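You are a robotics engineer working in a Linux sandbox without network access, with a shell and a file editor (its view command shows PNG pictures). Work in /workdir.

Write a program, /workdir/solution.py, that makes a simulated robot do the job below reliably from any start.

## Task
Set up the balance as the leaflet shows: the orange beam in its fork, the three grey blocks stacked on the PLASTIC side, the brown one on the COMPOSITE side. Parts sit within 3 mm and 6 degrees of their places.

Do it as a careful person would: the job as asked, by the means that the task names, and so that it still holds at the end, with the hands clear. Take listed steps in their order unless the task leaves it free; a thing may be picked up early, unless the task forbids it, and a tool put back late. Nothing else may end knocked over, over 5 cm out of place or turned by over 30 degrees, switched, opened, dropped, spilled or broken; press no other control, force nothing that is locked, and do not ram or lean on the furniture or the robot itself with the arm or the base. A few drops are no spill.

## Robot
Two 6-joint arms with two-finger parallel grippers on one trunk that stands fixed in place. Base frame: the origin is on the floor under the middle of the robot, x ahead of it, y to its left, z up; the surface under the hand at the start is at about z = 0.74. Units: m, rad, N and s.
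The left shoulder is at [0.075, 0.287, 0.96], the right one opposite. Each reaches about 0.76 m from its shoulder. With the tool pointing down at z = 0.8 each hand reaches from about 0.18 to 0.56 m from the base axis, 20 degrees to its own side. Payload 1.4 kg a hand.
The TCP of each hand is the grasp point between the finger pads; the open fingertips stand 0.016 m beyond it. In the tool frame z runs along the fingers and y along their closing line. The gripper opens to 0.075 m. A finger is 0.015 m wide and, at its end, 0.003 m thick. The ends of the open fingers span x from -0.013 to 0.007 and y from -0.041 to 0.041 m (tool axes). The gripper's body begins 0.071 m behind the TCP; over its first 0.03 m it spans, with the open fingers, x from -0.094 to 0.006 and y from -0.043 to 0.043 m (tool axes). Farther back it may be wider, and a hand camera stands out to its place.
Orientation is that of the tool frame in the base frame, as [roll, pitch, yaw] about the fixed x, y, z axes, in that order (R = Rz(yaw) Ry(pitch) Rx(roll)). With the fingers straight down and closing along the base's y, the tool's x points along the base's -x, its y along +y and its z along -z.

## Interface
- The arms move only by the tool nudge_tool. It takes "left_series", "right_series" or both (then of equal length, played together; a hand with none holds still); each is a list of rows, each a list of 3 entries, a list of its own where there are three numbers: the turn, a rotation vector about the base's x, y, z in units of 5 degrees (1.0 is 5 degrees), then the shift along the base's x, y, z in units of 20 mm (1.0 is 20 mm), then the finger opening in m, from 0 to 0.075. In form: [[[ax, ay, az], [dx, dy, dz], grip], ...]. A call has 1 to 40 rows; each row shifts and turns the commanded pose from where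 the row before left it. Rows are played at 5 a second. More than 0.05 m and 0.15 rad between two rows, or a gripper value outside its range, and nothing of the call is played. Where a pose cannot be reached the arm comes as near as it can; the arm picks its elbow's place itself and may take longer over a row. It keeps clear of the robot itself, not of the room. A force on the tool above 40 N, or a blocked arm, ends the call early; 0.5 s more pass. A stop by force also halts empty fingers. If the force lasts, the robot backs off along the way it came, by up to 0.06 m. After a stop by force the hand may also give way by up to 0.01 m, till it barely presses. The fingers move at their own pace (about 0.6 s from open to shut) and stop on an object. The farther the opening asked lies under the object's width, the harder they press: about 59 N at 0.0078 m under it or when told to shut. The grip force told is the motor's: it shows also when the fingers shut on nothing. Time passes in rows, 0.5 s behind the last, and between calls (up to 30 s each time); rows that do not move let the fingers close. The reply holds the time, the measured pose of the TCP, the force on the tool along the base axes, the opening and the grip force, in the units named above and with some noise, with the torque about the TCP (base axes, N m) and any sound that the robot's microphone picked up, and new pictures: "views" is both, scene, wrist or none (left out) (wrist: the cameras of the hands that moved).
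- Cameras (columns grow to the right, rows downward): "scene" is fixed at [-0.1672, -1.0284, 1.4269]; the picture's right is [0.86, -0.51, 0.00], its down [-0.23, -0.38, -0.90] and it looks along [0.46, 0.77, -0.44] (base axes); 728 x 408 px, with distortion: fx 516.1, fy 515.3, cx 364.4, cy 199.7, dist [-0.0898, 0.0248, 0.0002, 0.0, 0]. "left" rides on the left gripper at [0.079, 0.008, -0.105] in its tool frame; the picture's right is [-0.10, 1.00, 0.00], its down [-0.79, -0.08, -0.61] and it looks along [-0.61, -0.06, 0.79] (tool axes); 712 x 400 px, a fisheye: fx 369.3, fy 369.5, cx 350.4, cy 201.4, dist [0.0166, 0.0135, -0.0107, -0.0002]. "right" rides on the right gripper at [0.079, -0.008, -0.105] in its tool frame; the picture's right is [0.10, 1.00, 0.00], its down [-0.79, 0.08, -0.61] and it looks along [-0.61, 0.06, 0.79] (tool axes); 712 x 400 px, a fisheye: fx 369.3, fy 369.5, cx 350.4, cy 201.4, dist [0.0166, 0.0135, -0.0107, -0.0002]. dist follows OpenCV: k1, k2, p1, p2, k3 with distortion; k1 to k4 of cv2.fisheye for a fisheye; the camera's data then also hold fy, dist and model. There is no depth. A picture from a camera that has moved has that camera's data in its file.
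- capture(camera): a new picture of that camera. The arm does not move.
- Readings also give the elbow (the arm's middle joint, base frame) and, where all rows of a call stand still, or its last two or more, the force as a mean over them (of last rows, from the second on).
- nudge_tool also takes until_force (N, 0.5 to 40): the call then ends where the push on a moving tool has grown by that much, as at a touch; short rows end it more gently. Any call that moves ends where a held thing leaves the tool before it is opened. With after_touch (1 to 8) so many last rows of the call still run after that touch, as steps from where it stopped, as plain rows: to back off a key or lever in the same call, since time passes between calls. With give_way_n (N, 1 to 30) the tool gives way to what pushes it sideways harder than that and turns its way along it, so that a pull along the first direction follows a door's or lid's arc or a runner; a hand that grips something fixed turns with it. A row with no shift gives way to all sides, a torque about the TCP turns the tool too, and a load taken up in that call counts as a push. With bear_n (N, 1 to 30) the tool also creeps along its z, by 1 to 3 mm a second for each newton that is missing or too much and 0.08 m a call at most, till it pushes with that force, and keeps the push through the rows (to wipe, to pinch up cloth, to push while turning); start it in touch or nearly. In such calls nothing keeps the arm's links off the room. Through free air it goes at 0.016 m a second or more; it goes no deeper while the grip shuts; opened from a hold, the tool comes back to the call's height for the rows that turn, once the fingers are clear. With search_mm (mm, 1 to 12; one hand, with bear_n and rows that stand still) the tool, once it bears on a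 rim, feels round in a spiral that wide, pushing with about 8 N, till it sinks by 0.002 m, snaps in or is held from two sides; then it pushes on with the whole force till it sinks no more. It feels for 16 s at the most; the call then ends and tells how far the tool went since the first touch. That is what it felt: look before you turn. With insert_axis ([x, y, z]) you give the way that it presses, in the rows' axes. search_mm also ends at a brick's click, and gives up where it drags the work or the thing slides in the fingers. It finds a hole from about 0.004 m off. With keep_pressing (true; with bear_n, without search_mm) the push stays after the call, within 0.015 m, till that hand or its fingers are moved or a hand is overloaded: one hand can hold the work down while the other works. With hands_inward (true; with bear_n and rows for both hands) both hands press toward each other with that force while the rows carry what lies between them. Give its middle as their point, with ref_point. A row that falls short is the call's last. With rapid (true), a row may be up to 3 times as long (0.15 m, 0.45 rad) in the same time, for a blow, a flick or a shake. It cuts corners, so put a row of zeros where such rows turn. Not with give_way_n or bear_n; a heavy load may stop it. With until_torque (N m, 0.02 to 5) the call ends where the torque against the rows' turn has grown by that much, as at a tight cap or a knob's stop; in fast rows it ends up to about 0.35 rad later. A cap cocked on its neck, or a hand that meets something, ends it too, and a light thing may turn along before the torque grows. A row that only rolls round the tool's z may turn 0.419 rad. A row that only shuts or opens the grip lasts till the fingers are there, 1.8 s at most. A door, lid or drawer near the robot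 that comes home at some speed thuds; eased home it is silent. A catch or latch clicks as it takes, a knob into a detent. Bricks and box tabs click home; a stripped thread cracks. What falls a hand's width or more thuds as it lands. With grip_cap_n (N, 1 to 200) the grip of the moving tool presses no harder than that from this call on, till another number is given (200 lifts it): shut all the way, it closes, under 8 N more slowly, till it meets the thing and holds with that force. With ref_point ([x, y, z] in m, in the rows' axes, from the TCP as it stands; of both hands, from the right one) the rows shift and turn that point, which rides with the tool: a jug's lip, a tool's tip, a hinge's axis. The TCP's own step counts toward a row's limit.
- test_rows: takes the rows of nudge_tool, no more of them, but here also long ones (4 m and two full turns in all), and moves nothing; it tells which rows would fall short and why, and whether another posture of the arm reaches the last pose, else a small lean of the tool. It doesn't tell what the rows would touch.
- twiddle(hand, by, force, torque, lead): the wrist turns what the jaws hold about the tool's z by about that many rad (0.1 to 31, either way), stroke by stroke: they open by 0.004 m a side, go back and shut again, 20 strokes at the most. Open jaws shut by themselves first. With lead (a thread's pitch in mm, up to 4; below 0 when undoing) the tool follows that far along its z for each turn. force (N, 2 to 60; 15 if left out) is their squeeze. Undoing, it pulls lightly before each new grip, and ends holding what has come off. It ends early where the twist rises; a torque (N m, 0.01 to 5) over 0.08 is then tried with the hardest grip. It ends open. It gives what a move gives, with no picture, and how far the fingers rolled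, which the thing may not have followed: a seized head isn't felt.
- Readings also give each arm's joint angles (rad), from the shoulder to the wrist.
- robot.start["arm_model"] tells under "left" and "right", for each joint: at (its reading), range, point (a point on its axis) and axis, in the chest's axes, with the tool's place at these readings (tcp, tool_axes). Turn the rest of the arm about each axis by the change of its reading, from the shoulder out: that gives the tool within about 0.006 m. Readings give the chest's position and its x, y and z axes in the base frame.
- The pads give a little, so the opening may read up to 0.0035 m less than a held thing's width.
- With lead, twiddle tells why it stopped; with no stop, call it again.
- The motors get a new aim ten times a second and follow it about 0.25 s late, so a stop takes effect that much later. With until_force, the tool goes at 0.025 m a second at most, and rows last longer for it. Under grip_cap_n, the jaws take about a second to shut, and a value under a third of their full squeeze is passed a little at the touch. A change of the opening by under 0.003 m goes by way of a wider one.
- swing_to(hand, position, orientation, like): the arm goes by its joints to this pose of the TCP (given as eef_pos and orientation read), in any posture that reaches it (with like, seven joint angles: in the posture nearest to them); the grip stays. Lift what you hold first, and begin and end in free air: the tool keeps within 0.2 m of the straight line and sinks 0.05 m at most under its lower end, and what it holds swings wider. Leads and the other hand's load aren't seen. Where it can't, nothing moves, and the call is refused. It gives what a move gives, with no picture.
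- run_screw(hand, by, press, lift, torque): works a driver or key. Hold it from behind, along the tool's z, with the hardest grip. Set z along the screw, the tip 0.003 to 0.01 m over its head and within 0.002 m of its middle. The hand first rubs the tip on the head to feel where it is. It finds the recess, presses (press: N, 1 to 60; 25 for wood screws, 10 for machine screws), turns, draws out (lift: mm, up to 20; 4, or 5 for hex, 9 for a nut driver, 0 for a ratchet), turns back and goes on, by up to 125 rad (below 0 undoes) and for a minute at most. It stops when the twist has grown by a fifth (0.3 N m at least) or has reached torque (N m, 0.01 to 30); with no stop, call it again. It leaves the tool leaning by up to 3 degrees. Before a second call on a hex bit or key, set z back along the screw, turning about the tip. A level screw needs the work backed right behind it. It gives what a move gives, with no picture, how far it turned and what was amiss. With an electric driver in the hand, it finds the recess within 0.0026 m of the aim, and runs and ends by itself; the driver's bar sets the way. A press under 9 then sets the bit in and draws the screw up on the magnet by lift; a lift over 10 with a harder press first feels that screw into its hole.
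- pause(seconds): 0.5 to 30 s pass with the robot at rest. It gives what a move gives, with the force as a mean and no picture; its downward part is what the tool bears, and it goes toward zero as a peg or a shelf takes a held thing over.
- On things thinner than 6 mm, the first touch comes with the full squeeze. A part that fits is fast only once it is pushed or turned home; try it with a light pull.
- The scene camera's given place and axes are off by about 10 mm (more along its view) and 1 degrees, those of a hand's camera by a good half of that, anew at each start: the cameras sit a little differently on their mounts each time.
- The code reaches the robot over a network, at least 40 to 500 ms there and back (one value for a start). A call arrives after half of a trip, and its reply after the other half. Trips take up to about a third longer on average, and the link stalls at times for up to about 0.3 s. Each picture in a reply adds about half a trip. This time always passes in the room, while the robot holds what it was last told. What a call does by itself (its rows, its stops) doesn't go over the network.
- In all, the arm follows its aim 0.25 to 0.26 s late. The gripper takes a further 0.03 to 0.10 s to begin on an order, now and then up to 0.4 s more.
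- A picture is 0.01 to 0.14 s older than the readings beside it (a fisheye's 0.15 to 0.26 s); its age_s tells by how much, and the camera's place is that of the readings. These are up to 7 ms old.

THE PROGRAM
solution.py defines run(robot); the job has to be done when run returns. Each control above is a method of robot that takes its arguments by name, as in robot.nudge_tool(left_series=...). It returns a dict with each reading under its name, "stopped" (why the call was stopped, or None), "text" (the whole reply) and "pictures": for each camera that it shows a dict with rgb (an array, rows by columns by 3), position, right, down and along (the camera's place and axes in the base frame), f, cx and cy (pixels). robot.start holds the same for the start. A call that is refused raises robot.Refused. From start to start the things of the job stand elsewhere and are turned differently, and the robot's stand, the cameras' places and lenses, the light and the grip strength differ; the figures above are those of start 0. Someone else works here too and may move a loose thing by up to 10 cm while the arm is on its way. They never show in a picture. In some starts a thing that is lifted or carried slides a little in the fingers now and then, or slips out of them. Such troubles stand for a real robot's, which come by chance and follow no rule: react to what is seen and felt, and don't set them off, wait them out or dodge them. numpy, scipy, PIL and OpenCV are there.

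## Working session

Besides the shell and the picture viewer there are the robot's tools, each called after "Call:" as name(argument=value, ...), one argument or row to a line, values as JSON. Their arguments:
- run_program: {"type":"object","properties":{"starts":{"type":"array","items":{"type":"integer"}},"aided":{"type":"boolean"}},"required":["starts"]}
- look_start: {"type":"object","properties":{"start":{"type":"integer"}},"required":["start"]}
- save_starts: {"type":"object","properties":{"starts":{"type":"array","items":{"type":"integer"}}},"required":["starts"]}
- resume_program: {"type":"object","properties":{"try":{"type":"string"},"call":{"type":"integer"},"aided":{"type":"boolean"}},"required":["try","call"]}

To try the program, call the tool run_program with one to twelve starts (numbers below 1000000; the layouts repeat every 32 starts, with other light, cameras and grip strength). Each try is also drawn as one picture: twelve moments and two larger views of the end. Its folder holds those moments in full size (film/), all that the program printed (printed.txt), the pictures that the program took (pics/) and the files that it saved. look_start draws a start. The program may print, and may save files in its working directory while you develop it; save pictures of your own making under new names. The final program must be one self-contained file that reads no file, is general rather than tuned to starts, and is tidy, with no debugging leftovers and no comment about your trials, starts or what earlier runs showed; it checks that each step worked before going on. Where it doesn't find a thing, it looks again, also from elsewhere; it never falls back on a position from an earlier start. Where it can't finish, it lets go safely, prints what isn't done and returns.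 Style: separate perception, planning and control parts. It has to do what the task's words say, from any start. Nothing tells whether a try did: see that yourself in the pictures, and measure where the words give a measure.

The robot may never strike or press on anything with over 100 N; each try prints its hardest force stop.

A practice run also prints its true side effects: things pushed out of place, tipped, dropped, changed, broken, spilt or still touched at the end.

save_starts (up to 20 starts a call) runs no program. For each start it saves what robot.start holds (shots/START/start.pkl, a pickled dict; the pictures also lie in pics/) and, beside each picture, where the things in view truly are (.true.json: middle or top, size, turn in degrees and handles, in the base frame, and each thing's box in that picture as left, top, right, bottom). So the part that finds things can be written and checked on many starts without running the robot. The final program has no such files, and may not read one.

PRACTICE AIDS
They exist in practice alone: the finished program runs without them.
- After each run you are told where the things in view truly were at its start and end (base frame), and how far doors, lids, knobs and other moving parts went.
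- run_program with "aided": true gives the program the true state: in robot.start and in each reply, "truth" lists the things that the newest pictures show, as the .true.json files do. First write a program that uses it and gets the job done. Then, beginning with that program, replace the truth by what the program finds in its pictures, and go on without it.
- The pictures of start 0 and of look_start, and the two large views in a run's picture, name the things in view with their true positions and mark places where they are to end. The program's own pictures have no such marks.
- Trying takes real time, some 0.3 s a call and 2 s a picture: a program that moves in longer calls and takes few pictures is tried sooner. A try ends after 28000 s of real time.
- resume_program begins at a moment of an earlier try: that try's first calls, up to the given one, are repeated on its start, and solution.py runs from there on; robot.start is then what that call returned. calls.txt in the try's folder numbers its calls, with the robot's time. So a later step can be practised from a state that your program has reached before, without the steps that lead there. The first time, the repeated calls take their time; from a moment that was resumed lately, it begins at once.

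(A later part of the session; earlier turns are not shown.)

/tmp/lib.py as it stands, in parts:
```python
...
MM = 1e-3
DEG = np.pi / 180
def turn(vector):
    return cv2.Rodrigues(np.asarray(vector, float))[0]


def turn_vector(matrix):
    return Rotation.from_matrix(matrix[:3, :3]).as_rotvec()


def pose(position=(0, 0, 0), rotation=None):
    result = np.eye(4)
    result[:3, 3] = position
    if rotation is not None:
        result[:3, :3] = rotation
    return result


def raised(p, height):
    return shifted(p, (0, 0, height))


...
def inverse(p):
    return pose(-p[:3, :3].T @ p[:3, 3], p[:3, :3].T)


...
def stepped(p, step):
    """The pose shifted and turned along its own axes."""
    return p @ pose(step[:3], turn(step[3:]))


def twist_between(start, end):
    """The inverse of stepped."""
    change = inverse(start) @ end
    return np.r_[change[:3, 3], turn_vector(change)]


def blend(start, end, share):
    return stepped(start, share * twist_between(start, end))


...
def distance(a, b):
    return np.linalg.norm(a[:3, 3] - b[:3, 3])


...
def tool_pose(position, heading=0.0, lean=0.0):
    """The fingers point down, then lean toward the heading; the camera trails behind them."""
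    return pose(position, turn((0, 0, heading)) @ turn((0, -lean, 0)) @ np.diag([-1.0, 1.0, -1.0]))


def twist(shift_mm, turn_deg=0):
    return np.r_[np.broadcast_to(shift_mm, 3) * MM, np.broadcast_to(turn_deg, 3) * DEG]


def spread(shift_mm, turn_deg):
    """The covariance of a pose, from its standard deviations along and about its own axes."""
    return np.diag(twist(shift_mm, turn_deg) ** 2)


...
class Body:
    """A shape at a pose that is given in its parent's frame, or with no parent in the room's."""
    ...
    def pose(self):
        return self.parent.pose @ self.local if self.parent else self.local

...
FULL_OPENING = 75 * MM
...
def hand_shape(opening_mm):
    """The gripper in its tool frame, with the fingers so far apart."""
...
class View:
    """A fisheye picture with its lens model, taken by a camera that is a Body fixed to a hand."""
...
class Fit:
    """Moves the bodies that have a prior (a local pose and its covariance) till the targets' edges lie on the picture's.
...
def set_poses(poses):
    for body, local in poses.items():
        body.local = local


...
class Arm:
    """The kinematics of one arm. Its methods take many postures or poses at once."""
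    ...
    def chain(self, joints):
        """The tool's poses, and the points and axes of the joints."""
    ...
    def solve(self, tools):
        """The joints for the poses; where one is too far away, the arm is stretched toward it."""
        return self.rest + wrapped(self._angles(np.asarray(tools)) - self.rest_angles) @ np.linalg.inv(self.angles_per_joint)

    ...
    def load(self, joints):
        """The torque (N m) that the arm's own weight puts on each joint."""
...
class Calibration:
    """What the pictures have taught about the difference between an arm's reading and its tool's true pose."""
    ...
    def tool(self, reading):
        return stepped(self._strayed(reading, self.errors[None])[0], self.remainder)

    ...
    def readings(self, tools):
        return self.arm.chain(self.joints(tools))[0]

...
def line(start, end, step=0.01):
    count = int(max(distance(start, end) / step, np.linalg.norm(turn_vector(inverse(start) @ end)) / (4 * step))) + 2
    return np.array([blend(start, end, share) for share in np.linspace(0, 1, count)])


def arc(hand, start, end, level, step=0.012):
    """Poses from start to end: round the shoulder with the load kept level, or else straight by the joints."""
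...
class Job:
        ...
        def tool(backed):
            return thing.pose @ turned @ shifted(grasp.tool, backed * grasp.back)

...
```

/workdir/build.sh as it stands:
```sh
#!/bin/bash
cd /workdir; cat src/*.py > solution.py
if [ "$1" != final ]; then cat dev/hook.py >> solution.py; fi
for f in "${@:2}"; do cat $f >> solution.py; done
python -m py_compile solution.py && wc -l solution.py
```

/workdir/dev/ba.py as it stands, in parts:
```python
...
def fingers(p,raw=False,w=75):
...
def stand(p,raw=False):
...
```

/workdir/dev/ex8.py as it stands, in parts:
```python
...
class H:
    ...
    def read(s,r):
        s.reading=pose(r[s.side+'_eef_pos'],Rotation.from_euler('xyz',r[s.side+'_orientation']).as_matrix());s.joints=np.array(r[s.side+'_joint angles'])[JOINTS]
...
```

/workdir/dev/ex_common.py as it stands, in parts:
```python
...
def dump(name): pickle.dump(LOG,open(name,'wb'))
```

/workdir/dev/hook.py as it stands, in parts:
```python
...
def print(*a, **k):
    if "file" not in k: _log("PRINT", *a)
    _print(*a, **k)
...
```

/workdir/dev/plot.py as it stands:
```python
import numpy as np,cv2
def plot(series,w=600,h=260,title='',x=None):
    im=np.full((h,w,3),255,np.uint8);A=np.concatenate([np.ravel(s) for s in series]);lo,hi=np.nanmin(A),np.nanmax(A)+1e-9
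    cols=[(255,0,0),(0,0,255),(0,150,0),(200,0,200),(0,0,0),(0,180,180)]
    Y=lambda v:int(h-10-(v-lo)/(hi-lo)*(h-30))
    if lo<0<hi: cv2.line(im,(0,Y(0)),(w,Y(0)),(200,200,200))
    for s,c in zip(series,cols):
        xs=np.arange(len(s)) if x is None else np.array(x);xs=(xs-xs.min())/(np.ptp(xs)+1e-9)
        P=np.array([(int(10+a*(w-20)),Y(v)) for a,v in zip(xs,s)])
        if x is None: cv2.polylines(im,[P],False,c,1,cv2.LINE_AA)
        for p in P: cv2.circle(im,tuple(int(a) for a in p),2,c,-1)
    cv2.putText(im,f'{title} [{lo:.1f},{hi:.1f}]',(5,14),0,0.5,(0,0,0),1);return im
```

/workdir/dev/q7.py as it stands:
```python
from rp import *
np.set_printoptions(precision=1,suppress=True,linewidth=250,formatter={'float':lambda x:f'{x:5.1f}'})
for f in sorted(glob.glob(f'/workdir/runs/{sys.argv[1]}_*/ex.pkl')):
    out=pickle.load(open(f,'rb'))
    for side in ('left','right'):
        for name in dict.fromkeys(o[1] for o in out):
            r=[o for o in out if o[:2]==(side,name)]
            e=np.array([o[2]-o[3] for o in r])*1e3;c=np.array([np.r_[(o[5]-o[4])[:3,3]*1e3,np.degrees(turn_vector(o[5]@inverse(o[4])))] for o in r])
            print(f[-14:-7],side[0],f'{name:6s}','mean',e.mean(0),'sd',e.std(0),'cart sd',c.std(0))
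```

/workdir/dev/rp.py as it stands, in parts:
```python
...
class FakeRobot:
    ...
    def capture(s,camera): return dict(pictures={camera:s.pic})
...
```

```bash
cd /workdir && python dev/q7.py 014 && cat > dev/q8.py <<'E'
from rp import *
from plot import plot
rows=[]
for f in sorted(glob.glob(f'/workdir/runs/{sys.argv[1]}_*/ex.pkl')):
    out=pickle.load(open(f,'rb'));e=np.array([o[2]-o[3] for o in out])*1e3
    rows.append(np.vstack([plot([e[:,j]],w=900,h=200,title=f'j{j+1}') for j in range(6)]))
cv2.imwrite('/tmp/a.png',np.hstack(rows))
E
python dev/q8.py 014
```

```text
_start1 l same   mean nan sd nan cart sd nan
_start1 l still  mean nan sd nan cart sd nan
_start1 l small  mean nan sd nan cart sd nan
_start1 l sweep  mean nan sd nan cart sd nan
_start1 l back   mean nan sd nan cart sd nan
_start1 l ramp   mean nan sd nan cart sd nan
_start1 r same   mean [  0.9  -3.3  -2.5  -0.4   2.9   1.1] sd [  2.0   3.1   3.4   3.1   2.1   1.6] cart sd [  0.8   0.8   1.1   0.1   0.2   0.1]
_start1 r still  mean [  3.0  -1.6  -2.8  -0.1   4.3   2.9] sd [  0.3   0.2   0.5   0.3   0.4   0.5] cart sd [  0.1   0.2   0.0   0.0   0.0   0.1]
_start1 r small  mean [  4.8  -2.0  -4.2   3.5   8.2   3.1] sd [  1.0   0.7   3.3   3.5   2.2   1.1] cart sd [  0.5   0.3   0.7   0.1   0.1   0.1]
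_start1 r sweep  mean [ 10.9  -1.5 -17.8  16.5  13.4   9.1] sd [  1.5   2.9   5.0   5.1   1.6   1.8] cart sd [  0.9   0.7   1.4   0.1   0.2   0.1]
_start1 r back   mean [  8.8  -2.3 -27.2  26.9  13.7   9.6] sd [  1.8   3.1   3.5   3.4   1.7   2.2] cart sd [  0.7   0.8   1.0   0.1   0.1   0.1]
_start1 r ramp   mean [  2.5 -21.0 -11.8  17.9   3.0   1.9] sd [  2.6   6.7   6.6   5.4   4.2   2.7] cart sd [  0.4   0.8   1.4   0.2   0.3   0.1]
_start2 l same   mean nan sd nan cart sd nan
_start2 l still  mean nan sd nan cart sd nan
_start2 l small  mean nan sd nan cart sd nan
_start2 l sweep  mean nan sd nan cart sd nan
_start2 l back   mean nan sd nan cart sd nan
_start2 l ramp   mean nan sd nan cart sd nan
_start2 r same   mean [  1.8  -0.8  -8.0   5.8   3.0   2.1] sd [  2.2   3.7   3.1   3.9   2.6   2.1] cart sd [  0.7   0.8   1.5   0.1   0.1   0.1]
_start2 r still  mean [  5.3   0.2 -14.9  12.7   8.6   3.9] sd [  0.1   0.2   0.4   0.3   0.1   0.1] cart sd [  0.0   0.0   0.0   0.0   0.0   0.0]
_start2 r small  mean [  5.6   0.5 -10.4  10.9   6.5   2.6] sd [  0.9   0.7   3.4   3.8   1.8   1.1] cart sd [  0.6   0.3   0.9   0.1   0.1   0.1]
_start2 r sweep  mean [ 10.4  -0.8 -24.6  23.7  12.8   9.8] sd [  1.8   3.0   4.4   4.6   2.1   2.3] cart sd [  0.8   0.7   1.5   0.1   0.2   0.1]
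_start2 r back   mean [  7.8  -3.4 -32.2  32.9  12.0  10.7] sd [  1.3   4.4   3.7   3.4   1.9   2.0] cart sd [  0.9   0.6   1.4   0.1   0.2   0.1]
_start2 r ramp   mean [  2.6 -20.4 -19.2  24.7   4.9   1.8] sd [  2.0   5.0   3.8   3.9   3.3   3.0] cart sd [  0.4   0.6   1.4   0.1   0.3   0.1]/workdir/dev/q7.py:9: RuntimeWarning: Mean of empty slice.
  print(f[-14:-7],side[0],f'{name:6s}','mean',e.mean(0),'sd',e.std(0),'cart sd',c.std(0))
numpy/_core/_methods.py:144: RuntimeWarning: invalid value encountered in scalar divide
  ret = ret.dtype.type(ret / rcount)
numpy/_core/_methods.py:222: RuntimeWarning: Degrees of freedom <= 0 for slice
  ret = _var(a, axis=axis, dtype=dtype, out=out, ddof=ddof,
numpy/_core/_methods.py:180: RuntimeWarning: invalid value encountered in divide
  arrmean = um.true_divide(arrmean, div, out=arrmean,
numpy/_core/_methods.py:214: RuntimeWarning: invalid value encountered in scalar divide
  ret = ret.dtype.type(ret / rcount)
```

View /tmp/a.png

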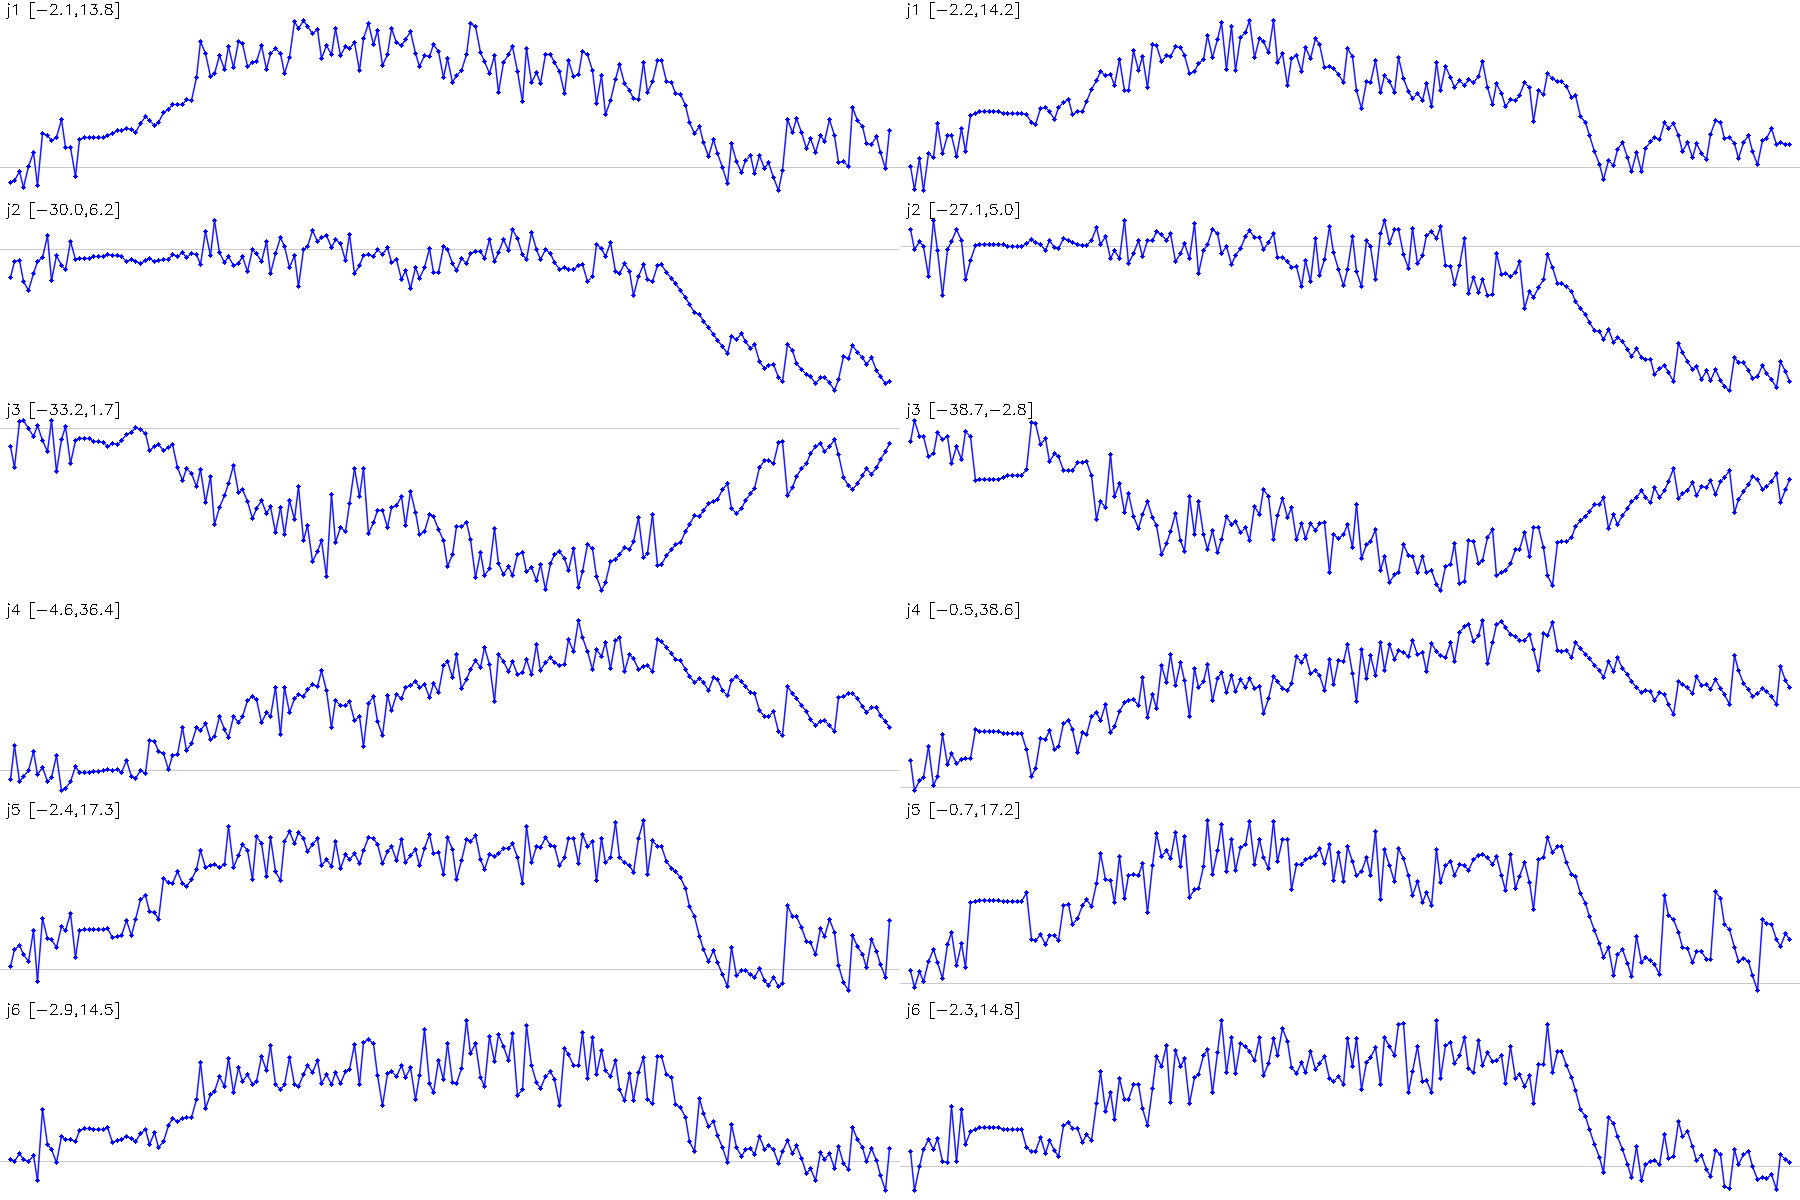

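```bash
cd /workdir && sed -n 5,8p runs/014_start1/calls.txt | cut -c1-600; ls runs/014_start1; cat > dev/q9.py <<'E'
from rp import *
np.set_printoptions(precision=1,suppress=True,linewidth=250,formatter={'float':lambda x:f'{x:5.1f}'})
out=pickle.load(open('/workdir/runs/014_start1/ex.pkl','rb'));st=pickle.load(open('/workdir/shots/1/start.pkl','rb'));arm=Arm(st,'right')
D=np.array([4.7,18,8.5,9,7,7.5])*1e-3;S=np.array([1,1,-1,1,1,1])
def seq(name,qg):
    amp,n={'small':(0.6,6),'still':(0,0),'ramp':(0,0)}.get(name,(1.8,12))
    return arm.chain(np.array([qg+S*D*amp*(1-k/n*0.85)*(-1)**k for k in range(n)]+[qg]))[0]
for dec in (9,3,2,1):
    aim=true=out[0][4];E=[]
    for o in out:
        for p in seq(o[1],o[2]):
            c=np.round(np.r_[turn_vector(p@inverse(aim))/(5*DEG),(p-aim)[:3,3]/.02],dec);aim=p
            true=pose(true[:3,3]+c[3:]*.02,turn(c[:3]*5*DEG)@true[:3,:3])
        E.append(np.r_[(true-o[5])[:3,3]*1e3,np.degrees(turn_vector(true@inverse(o[5])))*10])
    E=np.array(E);print(dec)
    for k in range(0,140,10): print('  ',k,E[k:k+10].mean(0))
E
python dev/q9.py
```

```text
5 19.7 s nudge_tool
6 23.1 s nudge_tool
7 26.4 s nudge_tool
8 29.8 s nudge_tool
calls.txt
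ex.pkl
film
film.png
pics
printed.txt
solution.py
9
   0 [  0.6  -0.0   2.4  -0.1  -3.3  -0.9]
   10 [  1.0   0.8   2.1  -0.4  -3.7  -1.2]
   20 [  0.4   1.1   1.6  -1.0  -2.7  -0.9]
   30 [  0.3   1.3   2.4  -2.7  -2.2  -1.5]
   40 [  0.7   3.3   3.8  -2.8  -2.9  -2.1]
   50 [  0.7   3.4   5.0  -2.8  -2.9  -2.5]
   60 [  0.9   4.3   5.5  -3.4  -3.0  -1.7]
   70 [  0.7   4.1   4.9  -2.7  -3.6  -2.3]
   80 [  0.3   3.8   6.3  -3.0  -3.7  -1.9]
   90 [  0.4   3.3   6.5  -3.3  -2.7  -2.9]
   100 [  1.4   3.6   7.0  -2.8  -3.2  -3.3]
   110 [  1.6   3.0   7.9  -3.1  -3.8  -3.3]
   120 [  1.2   2.6   8.4  -3.0  -2.8  -4.4]
   130 [  0.6   2.2   8.2  -3.5  -2.7  -3.6]
3
   0 [  0.6  -0.0   2.5   0.5  -3.6  -1.2]
   10 [  1.0   0.8   2.4   1.0  -4.4  -2.0]
   20 [  0.5   1.1   1.9   0.5  -3.5  -1.8]
   30 [  0.5   1.3   2.9  -1.2  -3.5  -2.8]
   40 [  0.9   3.3   4.4  -1.2  -4.5  -3.8]
   50 [  1.0   3.5   5.7  -1.4  -4.5  -4.4]
   60 [  1.1   4.3   6.3  -2.1  -4.7  -3.6]
   70 [  1.0   4.2   5.7  -1.5  -5.5  -4.1]
   80 [  0.5   3.8   7.0  -1.7  -5.6  -3.5]
   90 [  0.7   3.4   7.2  -2.0  -4.5  -4.5]
   100 [  1.7   3.8   7.7  -1.6  -4.6  -5.0]
   110 [  2.0   3.1   8.6  -1.7  -5.3  -5.0]
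   120 [  1.6   2.8   9.0  -1.6  -4.2  -5.9]
   130 [  1.0   2.3   8.9  -2.1  -4.3  -5.0]
2
   0 [  0.6   1.1   2.4  -0.1  -3.3  -1.0]
   10 [  1.0   3.6   2.1  -0.4  -3.7  -1.3]
   20 [ -0.2   4.1   1.9  -1.0  -2.7  -1.0]
   30 [ -3.9   4.3   4.5  -2.7  -2.2  -1.6]
   40 [ -4.9   6.8   7.3  -3.5  -2.7  -1.9]
   50 [ -4.3   8.6  10.1  -5.5  -1.7  -1.1]
   60 [ -3.2  10.9  12.8  -5.8  -0.6  -1.3]
   70 [ -4.0  11.1  14.0  -4.7  -0.7   1.9]
   80 [ -4.8   8.4  15.4  -4.3  -2.3  16.0]
   90 [ -5.4   3.2  15.9  -2.8  -1.2  32.8]
   100 [ -4.8   5.3  16.8  -2.7  -4.9  47.8]
   110 [ -4.9  -0.1  17.7  -1.5  -6.7  64.4]
   120 [ -6.0  -2.5  18.4  -2.1  -7.6  75.8]
   130 [ -6.9  -3.5  19.9  -3.1  -8.0  83.1]
1
   0 [-10.4 -11.0   2.4  27.5 -58.3  26.5]
   10 [-27.0 -27.2   2.1  70.0 -143.6  68.6]
   20 [-29.6 -31.9  -4.4  73.8 -160.2  74.3]
   30 [-29.7 -49.7 -39.6  69.4 -204.6  76.5]
   40 [-39.9 -70.1 -54.8  98.9 -286.2 104.1]
   50 [-51.7 -95.3 -50.5 146.1 -392.0 156.8]
   60 [-50.8 -119.7 -46.9 174.1 -495.7 215.6]
   70 [-50.4 -145.1 -44.4 197.0 -619.6 244.3]
   80 [-51.0 -161.7 -40.0 189.3 -706.0 263.0]
   90 [-60.6 -167.4 -36.7 206.0 -728.5 258.4]
   100 [-79.6 -167.1 -27.2 264.4 -735.9 214.7]
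   110 [-89.7 -162.7  -9.4 312.8 -762.5 175.0]
   120 [-92.9 -170.7   8.1 349.7 -852.0 160.9]
   130 [-95.1 -185.8  24.8 398.9 -989.3 184.3]
```

```bash
cd /workdir && mkdir -p bak/src_1 && cp src/* bak/src_1/ && cat > src/h_hand.py <<'E'


# ======================================================================================================================
# Control: one hand
# ======================================================================================================================

class Setback(Exception):
    """A step has not gone as planned; the job goes on from a new look at how things stand."""


def camera_pose(picture):
    axes = np.array([picture["right"], picture["down"], picture["along"]]).T
    return pose(picture["position"], Rotation.from_matrix(axes).as_matrix())


def paced(poses, pace):
    """One pose a row along the stretch, eased at both ends, and at most `pace` (m) apart."""
    lengths = [np.hypot(distance(a, b), 0.2 * np.linalg.norm(turn_vector(inverse(a) @ b))) for a, b in zip(poses, poses[1:])]
    marks = np.r_[0, np.cumsum(lengths)]
    count = int(marks[-1] / pace + 2 * min(1, marks[-1] / pace)) + 1
    speeds = np.minimum(np.minimum(np.arange(count) + 1, count - np.arange(count)), 3)
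    places = np.interp(marks[-1] * np.cumsum(speeds) / speeds.sum(), marks, np.arange(len(poses)))
    return [blend(poses[k], poses[k + 1], place - k) for place in places for k in [min(int(place), len(poses) - 2)]]


class Drive:
    """The soft joints of an arm. A joint only moves once its aim leads it by more than its friction and its play."""

    PLAY = np.array([2.7, 0, 0, 0, 1.5, 1.0]) * 1e-3       # rad to either side, between a motor and its link
    FRICTION = np.array([4.2, 0, 7.5, 8.5, 6.5, 7]) * 1e-3  # rad to either side, between an aim and its motor
    FRICTION_PER_LOAD = np.array([0, 1.6, 0, 0, 0, 0]) * 1e-3
    CLEAR_STEP = 3e-3                                       # rad; a smaller step is not driven in full

    def __init__(self, arm, reading):
        self.arm = arm
        self.motors = self.links = self.aim = arm.solve([reading])[0]
        self.bias = np.zeros(6)  # the lead at which a joint is in the middle between its two ways

    def _widths(self, joints):
        return self.PLAY + self.FRICTION + self.FRICTION_PER_LOAD * np.abs(self.arm.load(joints))

    def aims(self, path):
        """The aims that take the links along a path of joint angles, and the way in which each moves at its end."""
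        widths = self._widths(path)
        ways, aims = 0.5 * np.clip((self.aim - self.links - self.bias) / widths[0], -1, 1), []
        for joints, step, width in zip(path, np.diff(path, axis=0, prepend=[self.links]), widths):
            ways = np.clip(ways + step / self.CLEAR_STEP, -1, 1)
            aims.append(joints + self.bias + ways * width)
        return np.array(aims), ways

    def update(self, aim, reading, ways):
        """Takes in where the motors have got to."""
        before, self.aim, self.motors = self.links, *self.arm.solve([aim, reading])
        self.links = np.clip(self.links, self.motors - self.PLAY, self.motors + self.PLAY)
        width, lead = self._widths(self.links[None])[0], self.aim - self.links - self.bias
        slid = (np.abs(ways) == 1) & (np.abs(self.links - before) > self.CLEAR_STEP)
        self.bias += 0.7 * (lead - np.where(slid, ways * width, np.clip(lead, -width, width)))


class Hand:
    """Moves one arm and takes its pictures. `tool` is where the hand truly is, `aim` what the arm was last told."""

    ROWS = 40  # the most that a call takes

    def __init__(self, robot, side):
        self.robot, self.side, self.sign = robot, side, 1 if side == "left" else -1
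        self.arm = Arm(robot.start, side)
        self.calibration = Calibration(self.arm)
        self.tool = Body(None, np.eye(4), name="hand")
        self.grip = FULL_OPENING
        self.aim = self._pose_in(robot.start)
        self.drive = Drive(self.arm, self.aim)
        self._read(robot.start, np.zeros(6))
        self.mount = inverse(self.aim) @ camera_pose(robot.start["pictures"][side])
        self.camera = Body(None, self.mount, self.tool)
        self.parking = tool_pose((0.29, 0.39 * self.sign, 1.0))

    def _pose_in(self, reply):
        return pose(reply[self.side + "_eef_pos"], Rotation.from_euler("xyz", reply[self.side + "_orientation"]).as_matrix())

    def _read(self, reply, ways):
        self.drive.update(self.aim, self._pose_in(reply), ways)
        self.reading = self.arm.chain(self.drive.links[None])[0][0]
        self.width = reply[self.side + "_width"]
        self.tool.shape, self.tool.local = hand_shape(round(self.width / MM)), self.calibration.tool(self.reading)

    def _play(self, aims, ways=np.zeros(6)):
        """Sends the arm through these commanded poses, one a row."""
        rows = []
        for aim in aims:
            for part in paced([self.aim, aim], 0.012) if distance(self.aim, aim) > 0.045 else [aim]:
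                change = np.r_[turn_vector(part @ inverse(self.aim)) / (5 * DEG), (part - self.aim)[:3, 3] / (20 * MM)]
                rows.append([change[:3].tolist(), change[3:].tolist(), float(self.grip)])
                self.aim = part
        for first in range(0, len(rows), self.ROWS):
            reply = self.robot.nudge_tool(**{self.side + "_series": rows[first:first + self.ROWS]}, views="none")
            if reply["stopped"]:
                self.aim = self._pose_in(reply)
                self._read(reply, np.zeros(6))
                raise Setback(f"the {self.side} arm was stopped ({reply['stopped']})")
        self._read(reply, ways)

    def picture(self):
        return View(self.robot.capture(camera=self.side)["pictures"][self.side], self.camera)

    def find_mount(self):
        """Finds how the camera sits on the hand, from where it shows the open fingers."""
        starts = [stepped(self.mount, twist((x, y, 0))) for x in (-6, 0, 6) for y in (-6, 0, 6)]
        view, fits = self.picture(), []
        for self.camera.local in starts:
            priors = {self.camera: (self.mount, spread((3.5, 3.5, 6), 0.35))}
            fits.append(Fit(view, [self.tool], [self.tool], priors, (14, 8, 5, 3, 2)))
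        set_poses(max(fits, key=lambda fit: fit.merit).poses)

    def set_grip(self, opening):
        if opening != self.grip:
            self.grip = opening
            self._play([self.aim])

    def follow(self, stretches, pace):
        """Moves the tool along these stretches of true poses, easing through the corners between them."""
        tools = [self.tool.pose]
        for stretch in stretches:
            tools += paced([tools[-1], *stretch[1:]], pace)
        joints = self.calibration.joints(tools)
        aims, ways = self.drive.aims(self.drive.links + joints[1:] - joints[0])
        self._play(self.arm.chain(aims[[*range(len(aims)), -1]])[0], ways)

    def error(self, body, goal):
        """The twist from the goal to the body, which is the tool or the thing in it."""
        return twist_between(goal, body.pose)

    def settle(self, body, goal, tolerance, tries=4):
        """Brings the body to the goal by the arm's readings."""
        for _ in range(tries):
            if (np.abs(self.error(body, goal)) < tolerance).all():
                break
            self.follow([line(self.tool.pose, goal @ inverse(body.pose) @ self.tool.pose)], 6 * MM)
E
cat > dev/ex9.py <<'E'

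import pickle
def run(robot):
    rng=np.random.default_rng(1);H=[Hand(robot,'left'),Hand(robot,'right')];out=[]
    for h in H: h.follow([arc(h,h.tool.pose,h.parking,False)],0.022)
    for h in H:
        h.grip=0.044
        for x,lean in ((0.40,10),(0.53,35)):
            base=tool_pose((x,0.2*h.sign,0.91),-0.15*h.sign,lean*DEG)
            h.follow([arc(h,h.tool.pose,base,False)],0.022)
            for trial in range(9):
                goal=stepped(base,twist(rng.uniform(-12,12,3),rng.uniform(-1,1,3)))
                if trial%3==2: goal=raised(last,-0.012)
                last=goal
                for k in range(4):
                    q0=h.drive.links.copy();b0=h.drive.bias.copy();h.settle(h.tool,goal,twist(0,0),1)
                    out.append(dict(side=h.side,x=x,trial=trial,k=k,err=np.r_[(h.tool.pose-goal)[:3,3]*1e3,np.degrees(turn_vector(h.tool.pose@inverse(goal)))],q0=q0,q1=h.drive.links.copy(),qg=h.arm.solve([goal])[0],aim=h.drive.aim.copy(),b0=b0,w=h.drive._widths(q0[None])[0],tau=h.arm.load(q0[None])[0]))
        h.follow([arc(h,h.tool.pose,h.parking,False)],0.022)
    pickle.dump(out,open('ex.pkl','wb'))
E
./build.sh final dev/ex9.py
cat > dev/q7.py <<'E'
from rp import *
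np.set_printoptions(precision=1,suppress=True,linewidth=250,formatter={'float':lambda x:f'{x:5.1f}'})
A=[]
for f in sorted(glob.glob(f'/workdir/runs/{sys.argv[1]}_*/ex.pkl')): A+=[dict(o,f=f[-14:-7]) for o in pickle.load(open(f,'rb'))]
for x in sorted(set(o['x'] for o in A)):
  for down in (False,True):
    for k in range(4):
        e=np.array([o['err'] for o in A if o['x']==x and o['k']==k and (o['trial']%3==2)==down and o['trial']>0]);print(x,down,k,'rms',np.sqrt((e**2).mean(0)),'max',np.abs(e).max(0),'in1.2',(np.abs(e[:,:3])<1.2).all(1).mean().round(2),'in.8',(np.abs(e[:,:3])<.8).all(1).mean().round(2))
print('half widths')
for key in dict.fromkeys((o['f'],o['side'],o['x']) for o in A):
    r=[o for o in A if (o['f'],o['side'],o['x'])==key];dq=np.array([o['q1']-o['q0'] for o in r])*1e3;e=np.array([o['aim']-o['q1'] for o in r])*1e3
    print(key,np.array([(e[dq[:,j]>6,j].mean()-e[dq[:,j]<-6,j].mean())/2 for j in range(6)]),r[0]['w']*1e3,r[0]['tau'][1:4])
E
```

```text
1412 solution.py
```

Call:
run_program(
  starts=[1,2,3,4,5],
  aided=true,
)

```text
start 1: the program ran to its end; ended at 242 s after 152 calls; force stops 0; side effects: none; picture: runs/015_start1/film.png
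truly, at the start (base frame, m): orange beam middle [0.681, 0.388, 0.781], turned -50.0 degrees; plastic block middle [0.493, -0.167, 0.75], turned 158.0 degrees; plastic block middle [0.557, -0.442, 0.75], turned -75.0 degrees; plastic block middle [0.489, -0.059, 0.75], turned 70.0 degrees; composite block middle [0.497, -0.286, 0.75], turned -127.0 degrees; balance stand middle [0.627, 0.04, 0.796], turned -90.0 degrees; balance leaflet middle [0.736, -0.348, 0.873], turned -89.0 degrees
truly, at the end (base frame, m): orange beam middle [0.681, 0.388, 0.781], turned -50.0 degrees; plastic block middle [0.493, -0.167, 0.75], turned 158.0 degrees; plastic block middle [0.557, -0.442, 0.75], turned -75.0 degrees; plastic block middle [0.489, -0.059, 0.75], turned 70.0 degrees; composite block middle [0.497, -0.286, 0.75], turned -127.0 degrees; vice jaw middle [0.232, -0.73, 0.95], slid to -0.0 (shut 0.0, open 0.08)
truly, parts that move: vice jaw slides from 0 (shut) to 80 (open) mm: -0 at the start, -0 to -0 on the way, -0 at the end

start 2: the program ran to its end; ended at 218 s after 152 calls; force stops 0; side effects: none; picture: runs/015_start2/film.png
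truly, at the start (base frame, m): orange beam middle [0.641, 0.389, 0.781], turned 127.0 degrees; plastic block middle [0.439, -0.108, 0.75], turned 102.0 degrees; plastic block middle [0.495, -0.351, 0.75], turned 34.0 degrees; plastic block middle [0.44, 0.038, 0.75], turned -117.0 degrees; composite block middle [0.45, -0.211, 0.75], turned -88.0 degrees; balance stand middle [0.577, -0.01, 0.796], turned -90.0 degrees
truly, at the end (base frame, m): orange beam middle [0.641, 0.389, 0.781], turned 127.0 degrees; plastic block middle [0.439, -0.108, 0.75], turned 102.0 degrees; plastic block middle [0.495, -0.351, 0.75], turned 34.0 degrees; plastic block middle [0.44, 0.038, 0.75], turned -117.0 degrees; composite block middle [0.45, -0.211, 0.75], turned -88.0 degrees; balance leaflet middle [0.696, -0.395, 0.873], turned -90.0 degrees

start 3: the program ran to its end; ended at 214 s after 152 calls; force stops 0; side effects: none; picture: runs/015_start3/film.png
truly, at the start (base frame, m): orange beam middle [0.475, 0.303, 0.781], turned -47.0 degrees; plastic block middle [0.426, -0.354, 0.75], turned 169.0 degrees; plastic block middle [0.327, -0.203, 0.75], turned 133.0 degrees; plastic block middle [0.314, 0.025, 0.75], turned -107.0 degrees; composite block middle [0.373, -0.553, 0.75], turned 81.0 degrees; balance stand middle [0.477, -0.06, 0.796], turned -90.0 degrees; balance leaflet middle [0.596, -0.445, 0.873], turned -90.0 degrees
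truly, at the end (base frame, m): orange beam middle [0.475, 0.303, 0.781], turned -47.0 degrees; plastic block middle [0.426, -0.354, 0.75], turned 169.0 degrees; plastic block middle [0.327, -0.203, 0.75], turned 133.0 degrees; plastic block middle [0.314, 0.025, 0.75], turned -107.0 degrees; composite block middle [0.373, -0.553, 0.75], turned 81.0 degrees; balance leaflet middle [0.596, -0.445, 0.873], turned -90.0 degrees; balance stand middle [0.477, -0.06, 0.796], turned -90.0 degrees

start 4: the program ran to its end; ended at 217 s after 152 calls; force stops 0; side effects: none; picture: runs/015_start4/film.png
truly, at the start (base frame, m): orange beam middle [0.528, 0.308, 0.781], turned -129.0 degrees; plastic block middle [0.405, -0.239, 0.75], turned -25.0 degrees; plastic block middle [0.391, -0.462, 0.75], turned -80.0 degrees; plastic block middle [0.373, -0.008, 0.75], turned -148.0 degrees; composite block middle [0.429, -0.34, 0.75], turned 90.0 degrees; balance stand middle [0.527, -0.06, 0.796], turned -90.0 degrees; balance leaflet middle [0.646, -0.445, 0.873], turned -90.0 degrees
truly, at the end (base frame, m): orange beam middle [0.528, 0.308, 0.781], turned -129.0 degrees; plastic block middle [0.405, -0.239, 0.75], turned -25.0 degrees; plastic block middle [0.391, -0.462, 0.75], turned -80.0 degrees; plastic block middle [0.373, -0.008, 0.75], turned -148.0 degrees; composite block middle [0.429, -0.34, 0.75], turned 90.0 degrees; balance leaflet middle [0.646, -0.445, 0.873], turned -90.0 degrees

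start 5: the program ran to its end; ended at 241 s after 152 calls; force stops 0; side effects: none; picture: runs/015_start5/film.png
truly, at the start (base frame, m): orange beam middle [0.543, 0.328, 0.781], turned 179.0 degrees; plastic block middle [0.33, -0.175, 0.75], turned 2.0 degrees; plastic block middle [0.386, -0.512, 0.75], turned 162.0 degrees; plastic block middle [0.32, -0.06, 0.75], turned -178.0 degrees; composite block middle [0.427, -0.301, 0.75], turned 14.0 degrees; balance stand middle [0.477, -0.06, 0.796], turned -90.0 degrees; balance leaflet middle [0.596, -0.445, 0.873], turned -90.0 degrees
truly, at the end (base frame, m): orange beam middle [0.543, 0.328, 0.781], turned 179.0 degrees; plastic block middle [0.33, -0.175, 0.75], turned 2.0 degrees; plastic block middle [0.386, -0.512, 0.75], turned 162.0 degrees; plastic block middle [0.32, -0.06, 0.75], turned -178.0 degrees; composite block middle [0.427, -0.301, 0.75], turned 14.0 degrees; balance leaflet middle [0.596, -0.445, 0.873], turned -90.0 degrees
```

```bash
cd /workdir && python dev/q7.py 015 2>&1 | grep -v Warn
```

```text
0.4 False 0 rms [  1.7   0.8   1.1   0.2   0.3   0.2] max [  4.5   2.3   2.5   0.5   0.7   0.5] in1.2 0.26 in.8 0.06
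0.4 False 1 rms [  1.2   0.5   0.7   0.1   0.2   0.1] max [  2.5   1.6   2.0   0.3   0.6   0.3] in1.2 0.62 in.8 0.36
0.4 False 2 rms [  1.2   0.5   0.9   0.1   0.2   0.1] max [  3.3   1.1   3.1   0.4   0.6   0.5] in1.2 0.58 in.8 0.38
0.4 False 3 rms [  1.3   0.5   0.6   0.1   0.2   0.1] max [  3.2   1.5   2.2   0.4   0.6   0.3] in1.2 0.62 in.8 0.36
0.4 True 0 rms [  1.1   0.4   1.6   0.1   0.3   0.1] max [  2.0   0.9   3.9   0.3   0.6   0.3] in1.2 0.3 in.8 0.13
0.4 True 1 rms [  1.1   0.5   0.7   0.1   0.2   0.1] max [  3.4   1.1   1.5   0.2   0.6   0.2] in1.2 0.63 in.8 0.37
0.4 True 2 rms [  1.3   0.5   0.9   0.1   0.3   0.1] max [  3.2   1.1   2.0   0.2   0.7   0.2] in1.2 0.6 in.8 0.3
0.4 True 3 rms [  0.9   0.4   0.6   0.1   0.2   0.1] max [  3.1   1.1   1.3   0.2   0.7   0.2] in1.2 0.83 in.8 0.6
0.53 False 0 rms [  1.6   0.9   1.7   0.2   0.4   0.2] max [  3.5   2.2   3.9   0.5   0.9   0.3] in1.2 0.22 in.8 0.1
0.53 False 1 rms [  1.0   0.7   1.0   0.1   0.3   0.1] max [  2.8   1.9   3.0   0.4   1.0   0.4] in1.2 0.74 in.8 0.46
0.53 False 2 rms [  1.0   0.7   0.9   0.1   0.2   0.2] max [  2.2   1.7   2.3   0.4   0.6   0.5] in1.2 0.62 in.8 0.28
0.53 False 3 rms [  1.2   0.7   1.0   0.1   0.3   0.1] max [  3.2   2.8   2.5   0.3   0.8   0.4] in1.2 0.58 in.8 0.3
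0.53 True 0 rms [  1.5   0.5   1.9   0.1   0.4   0.1] max [  3.4   1.4   4.7   0.3   1.1   0.2] in1.2 0.33 in.8 0.07
0.53 True 1 rms [  1.2   0.4   1.3   0.1   0.3   0.1] max [  2.5   0.9   2.4   0.2   0.8   0.2] in1.2 0.5 in.8 0.27
0.53 True 2 rms [  1.2   0.4   1.3   0.1   0.3   0.1] max [  2.5   1.0   3.0   0.3   0.7   0.2] in1.2 0.6 in.8 0.4
0.53 True 3 rms [  1.5   0.3   1.3   0.1   0.3   0.1] max [  4.6   0.8   3.0   0.2   0.9   0.1] in1.2 0.57 in.8 0.37
half widths
('_start1', 'left', 0.4) [  6.4  13.0   7.7   4.8   7.8   6.9] [  6.9  10.7   7.5   8.5   8.0   8.0] [  6.7   4.3   0.3]
('_start1', 'left', 0.53) [  5.1  13.8   8.3   4.5   8.2   6.8] [  6.9  12.7   7.5   8.5   8.0   8.0] [  7.9   4.7   0.8]
('_start1', 'right', 0.4) [  7.9  12.9   9.7   5.0  10.9   6.0] [  6.9  10.9   7.5   8.5   8.0   8.0] [  6.8   4.3   0.4]
('_start1', 'right', 0.53) [  7.7  15.3  10.2   6.3   8.0   7.2] [  6.9  12.6   7.5   8.5   8.0   8.0] [  7.9   4.7   0.8]
('_start2', 'left', 0.4) [  8.3  12.3   7.0   5.7   8.1   7.3] [  6.9  10.8   7.5   8.5   8.0   8.0] [  6.8   4.3   0.4]
('_start2', 'left', 0.53) [  7.4  13.3   7.2   4.2   8.6   8.9] [  6.9  12.7   7.5   8.5   8.0   8.0] [  7.9   4.7   0.8]
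('_start2', 'right', 0.4) [  5.3  10.1   8.2   5.7   8.6   5.8] [  6.9  10.9   7.5   8.5   8.0   8.0] [  6.8   4.3   0.3]
('_start2', 'right', 0.53) [  7.2  12.9   8.6   6.3   6.0   6.5] [  6.9  12.6   7.5   8.5   8.0   8.0] [  7.9   4.7   0.8]
('_start3', 'left', 0.4) [  5.6  11.7   9.4   7.8   8.0   7.0] [  6.9  10.7   7.5   8.5   8.0   8.0] [  6.7   4.3   0.4]
('_start3', 'left', 0.53) [  7.2  15.7   8.6   6.1   8.1   8.6] [  6.9  12.6   7.5   8.5   8.0   8.0] [  7.9   4.7   0.8]
('_start3', 'right', 0.4) [  7.6  10.8   7.8   5.7   7.6   7.6] [  6.9  10.9   7.5   8.5   8.0   8.0] [  6.8   4.3   0.4]
('_start3', 'right', 0.53) [  8.1  14.4   7.9   6.6   7.5   6.8] [  6.9  12.7   7.5   8.5   8.0   8.0] [  7.9   4.7   0.8]
('_start4', 'left', 0.4) [  7.2  12.8   8.0   4.8  10.1   8.4] [  6.9  10.8   7.5   8.5   8.0   8.0] [  6.7   4.3   0.4]
('_start4', 'left', 0.53) [  7.5  17.6   9.5   5.3  10.1  10.5] [  6.9  12.6   7.5   8.5   8.0   8.0] [  7.9   4.7   0.8]
('_start4', 'right', 0.4) [  8.3  12.7   7.4   5.3   8.4   8.5] [  6.9  10.9   7.5   8.5   8.0   8.0] [  6.8   4.3   0.3]
('_start4', 'right', 0.53) [  6.4  16.7   9.7   6.3   8.3   6.7] [  6.9  12.6   7.5   8.5   8.0   8.0] [  7.9   4.7   0.8]
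('_start5', 'left', 0.4) [  7.3  12.1   7.0   4.9  10.8   7.3] [  6.9  10.8   7.5   8.5   8.0   8.0] [  6.8   4.3   0.4]
('_start5', 'left', 0.53) [  5.7  14.9   8.9   4.2   9.0   7.1] [  6.9  12.6   7.5   8.5   8.0   8.0] [  7.9   4.7   0.8]
('_start5', 'right', 0.4) [  7.7  11.8  10.2   8.0   5.4   8.0] [  6.9  10.9   7.5   8.5   8.0   8.0] [  6.8   4.3   0.3]
('_start5', 'right', 0.53) [  7.3  13.9  10.4   6.3   6.4   5.2] [  6.9  12.7   7.5   8.5   8.0   8.0] [  7.9   4.7   0.8]
```

```bash
cd /workdir && cat > dev/q8.py <<'E'
from rp import *
np.set_printoptions(precision=1,suppress=True,linewidth=250,formatter={'float':lambda x:f'{x:5.1f}'})
A=[]
for f in sorted(glob.glob(f'/workdir/runs/{sys.argv[1]}_*/ex.pkl')): A+=[dict(o,f=f[-14:-7]) for o in pickle.load(open(f,'rb'))]
A=[o for o in A if o['trial']>0]
want=np.array([o['qg']-o['q0'] for o in A])*1e3;got=np.array([o['q1']-o['q0'] for o in A])*1e3
for j in range(6):
    s=''
    for lo,hi in ((0,1),(1,2),(2,3),(3,5),(5,8),(8,15),(15,200)):
        m=(np.abs(want[:,j])>=lo)&(np.abs(want[:,j])<hi);d=((got-want)*np.sign(want))[m,j];s+=f' | {lo}-{hi} n{m.sum():3d} {d.mean():4.1f}±{d.std():3.1f}'
    print(j+1,s)
print(np.corrcoef((got-want).T).round(2)*10)
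E
python dev/q8.py 015
```

```text
1  | 0-1 n366 -0.3±0.5 | 1-2 n120 -0.7±1.2 | 2-3 n 52 -0.8±1.8 | 3-5 n 21 -0.5±1.8 | 5-8 n 15 -0.0±1.7 | 8-15 n 11  1.5±1.5 | 15-200 n 55 -0.5±2.2
2  | 0-1 n168 -0.2±1.1 | 1-2 n120 -0.1±1.8 | 2-3 n 73 -0.3±2.3 | 3-5 n 76 -0.8±2.4 | 5-8 n 40 -0.8±2.4 | 8-15 n 75 -1.3±3.4 | 15-200 n 88 -2.9±4.1
3  | 0-1 n 87  0.3±2.7 | 1-2 n 79 -0.2±3.2 | 2-3 n 84  0.1±3.7 | 3-5 n105  0.1±4.2 | 5-8 n 81  0.0±4.6 | 8-15 n 45 -0.5±4.1 | 15-200 n159 -2.8±5.4
4  | 0-1 n 87  0.6±2.5 | 1-2 n 88  1.1±4.2 | 2-3 n 77  0.9±3.5 | 3-5 n113  2.2±4.0 | 5-8 n 87  2.9±4.9 | 8-15 n 44  3.8±3.4 | 15-200 n144  1.0±4.9
5  | 0-1 n257 -0.2±0.9 | 1-2 n151 -0.3±1.9 | 2-3 n 74  0.1±2.3 | 3-5 n 55  0.2±2.6 | 5-8 n 32  0.4±3.6 | 8-15 n 34 -0.5±3.1 | 15-200 n 37 -2.0±2.4
6  | 0-1 n244 -0.2±0.9 | 1-2 n161 -0.5±1.5 | 2-3 n 73 -0.1±2.1 | 3-5 n 63  0.6±2.8 | 5-8 n 27  2.3±2.7 | 8-15 n 26  0.4±3.7 | 15-200 n 46 -0.3±3.0
[[ 10.0  -0.6   0.3   0.1   3.0   1.9]
 [ -0.6  10.0  -5.9   2.8  -0.8   0.5]
 [  0.3  -5.9  10.0  -3.9   0.4   0.2]
 [  0.1   2.8  -3.9  10.0  -0.6   0.4]
 [  3.0  -0.8   0.4  -0.6  10.0   2.4]
 [  1.9   0.5   0.2   0.4   2.4  10.0]]
```

```bash
cd /workdir && python - <<'E'
s=open('src/h_hand.py').read()
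s=s.replace("np.array([4.2, 0, 7.5, 8.5, 6.5, 7])","np.array([4.2, 0, 8.2, 4.8, 6.5, 6])").replace("np.array([0, 1.6, 0, 0, 0, 0])","np.array([0, 1.75, 0, 0, 0, 0])")
open('src/h_hand.py','w').write(s)
E
python dev/rp.py 012_start10 "[68,75]"; cp /tmp/a.png /tmp/b.png; grep look runs/012_start2/log.txt | sed -n 8,40p | cut -c1-150; grep look runs/012_start0/log.txt | sed -n 8,40p | cut -c1-150
```

```text
  24   74.8   look l [-1.6 -0.1  0.8  0.5 -0.1  0.1] be:1.00/139 1.3s
  29   80.5   look l [-0.2  0.5  0.4 -0.1 -0.  -0.1] be:1.00/136 1.3s
  33   86.7   look l [-0.6  0.6 -0.1  0.1  0.1  0.1] be:0.99/118 1.1s
  35   88.9   look l [-0.2  0.6 -0.  -0.2 -0.  -0.1] be:0.99/110 1.2s
  39   95.0   look l [-0.4  0.8 -0.  -0.   0.1 -0.1] be:0.97/98 1.1s
  42  109.8   look l [ 1.3 -3.2  1.  -0.2  0.6 -0. ] st:0.99/377 be:0.97/98 1.4s
  45  115.4   look l [-1.4  2.7  0.5  0.7 -0.1  0.1] st:0.74/306 be:0.97/98 1.0s
  47  117.5   look l [-1.4 -0.2  0.1 -1.  -0.1 -0.5] st:0.94/300 be:0.97/98 1.0s
  50  120.9   look l [-0.1  0.2  1.1 -0.1  0.1  0.1] st:0.94/274 be:0.97/98 1.3s
  52  124.0   look l [0.1 1.1 1.2 0.1 0.1 0. ] st:0.91/220 be:0.86/87 1.1s
  57  129.5   look l [ 0.2  1.   1.  -0.2 -0.  -0.1] st:0.91/215 be:0.81/79 1.3s
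  62  135.1   look l [ 0.7  0.5  0.8 -0.  -0.1 -0.1] st:0.93/216 be:0.84/77 1.2s
  67  140.6   look l [ 1.   1.   1.5 -0.1  0.2 -0.1] st:0.92/223 be:0.86/77 1.2s
  70  145.2   look l [ 0.3 -0.1  4.1  0.6  0.4  0.6] st:0.77/271 be:0.89/114 1.1s
  75  165.7   look r [-1.9 -3.8 -0.3  0.7  3.1 -0.3] st:0.65/312 gr:0.96/91 be:0.96/135 1.5s
  79  171.7   look r [-2.  -1.2  3.5 -0.2 -1.3 -0.1] st:0.78/266 gr:0.96/55 be:0.92/118 1.3s
  84  177.6   look r [ 1.9  0.2  2.   0.2 -1.8 -0.2] st:0.94/259 gr:0.79/72 be:0.96/118 1.3s
  87  181.1   look r [-0.7 -1.2  6.4 -1.1  0.6 -0.6] st:0.75/264 gr:0.95/63 be:0.93/115 1.4s
  92  189.5   look r [ 0.1  0.1  0.9 -0.2  0.  -0.2] st?:0.41/196 be?:0.50/94 1.5s
    self.look(hand, *things)
  File "solution.py", line 1250, in look
  25   69.2   look l [-0.8 -0.1 -0.4 -0.1  0.1  0.1] st:0.88/250 be:0.98/272 1.7s
  29   75.0   look l [-1.6 -2.7  1.6 -0.3 -0.2 -0. ] st:0.88/171 be:0.97/315 1.6s
  34   80.6   look l [ 0.2 -0.6  0.  -0.1  0.1  0.1] st:0.88/171 be:0.98/303 1.4s
  38   86.8   look l [ 2.2  1.1 -0.7  0.3  0.6  0.2] st:0.90/230 be:0.98/162 1.4s
  41  100.6   look l [-1.3  4.8 -2.3 -1.1  0.9  0.1] st:0.86/377 be:0.88/163 gr:0.92/142 gr:0.94/162 2.3s
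  44  107.3   look l [ 1.9 -0.1  0.5 -0.3 -0.6  0.4] st:0.93/322 be:0.92/167 gr:0.72/186 gr:0.91/186 1.9s
  47  111.5   look l [ 1.   1.1 -0.9  0.1 -0.1  0.1] st:0.94/316 be:0.95/167 gr:0.70/186 gr:0.89/186 1.6s
```

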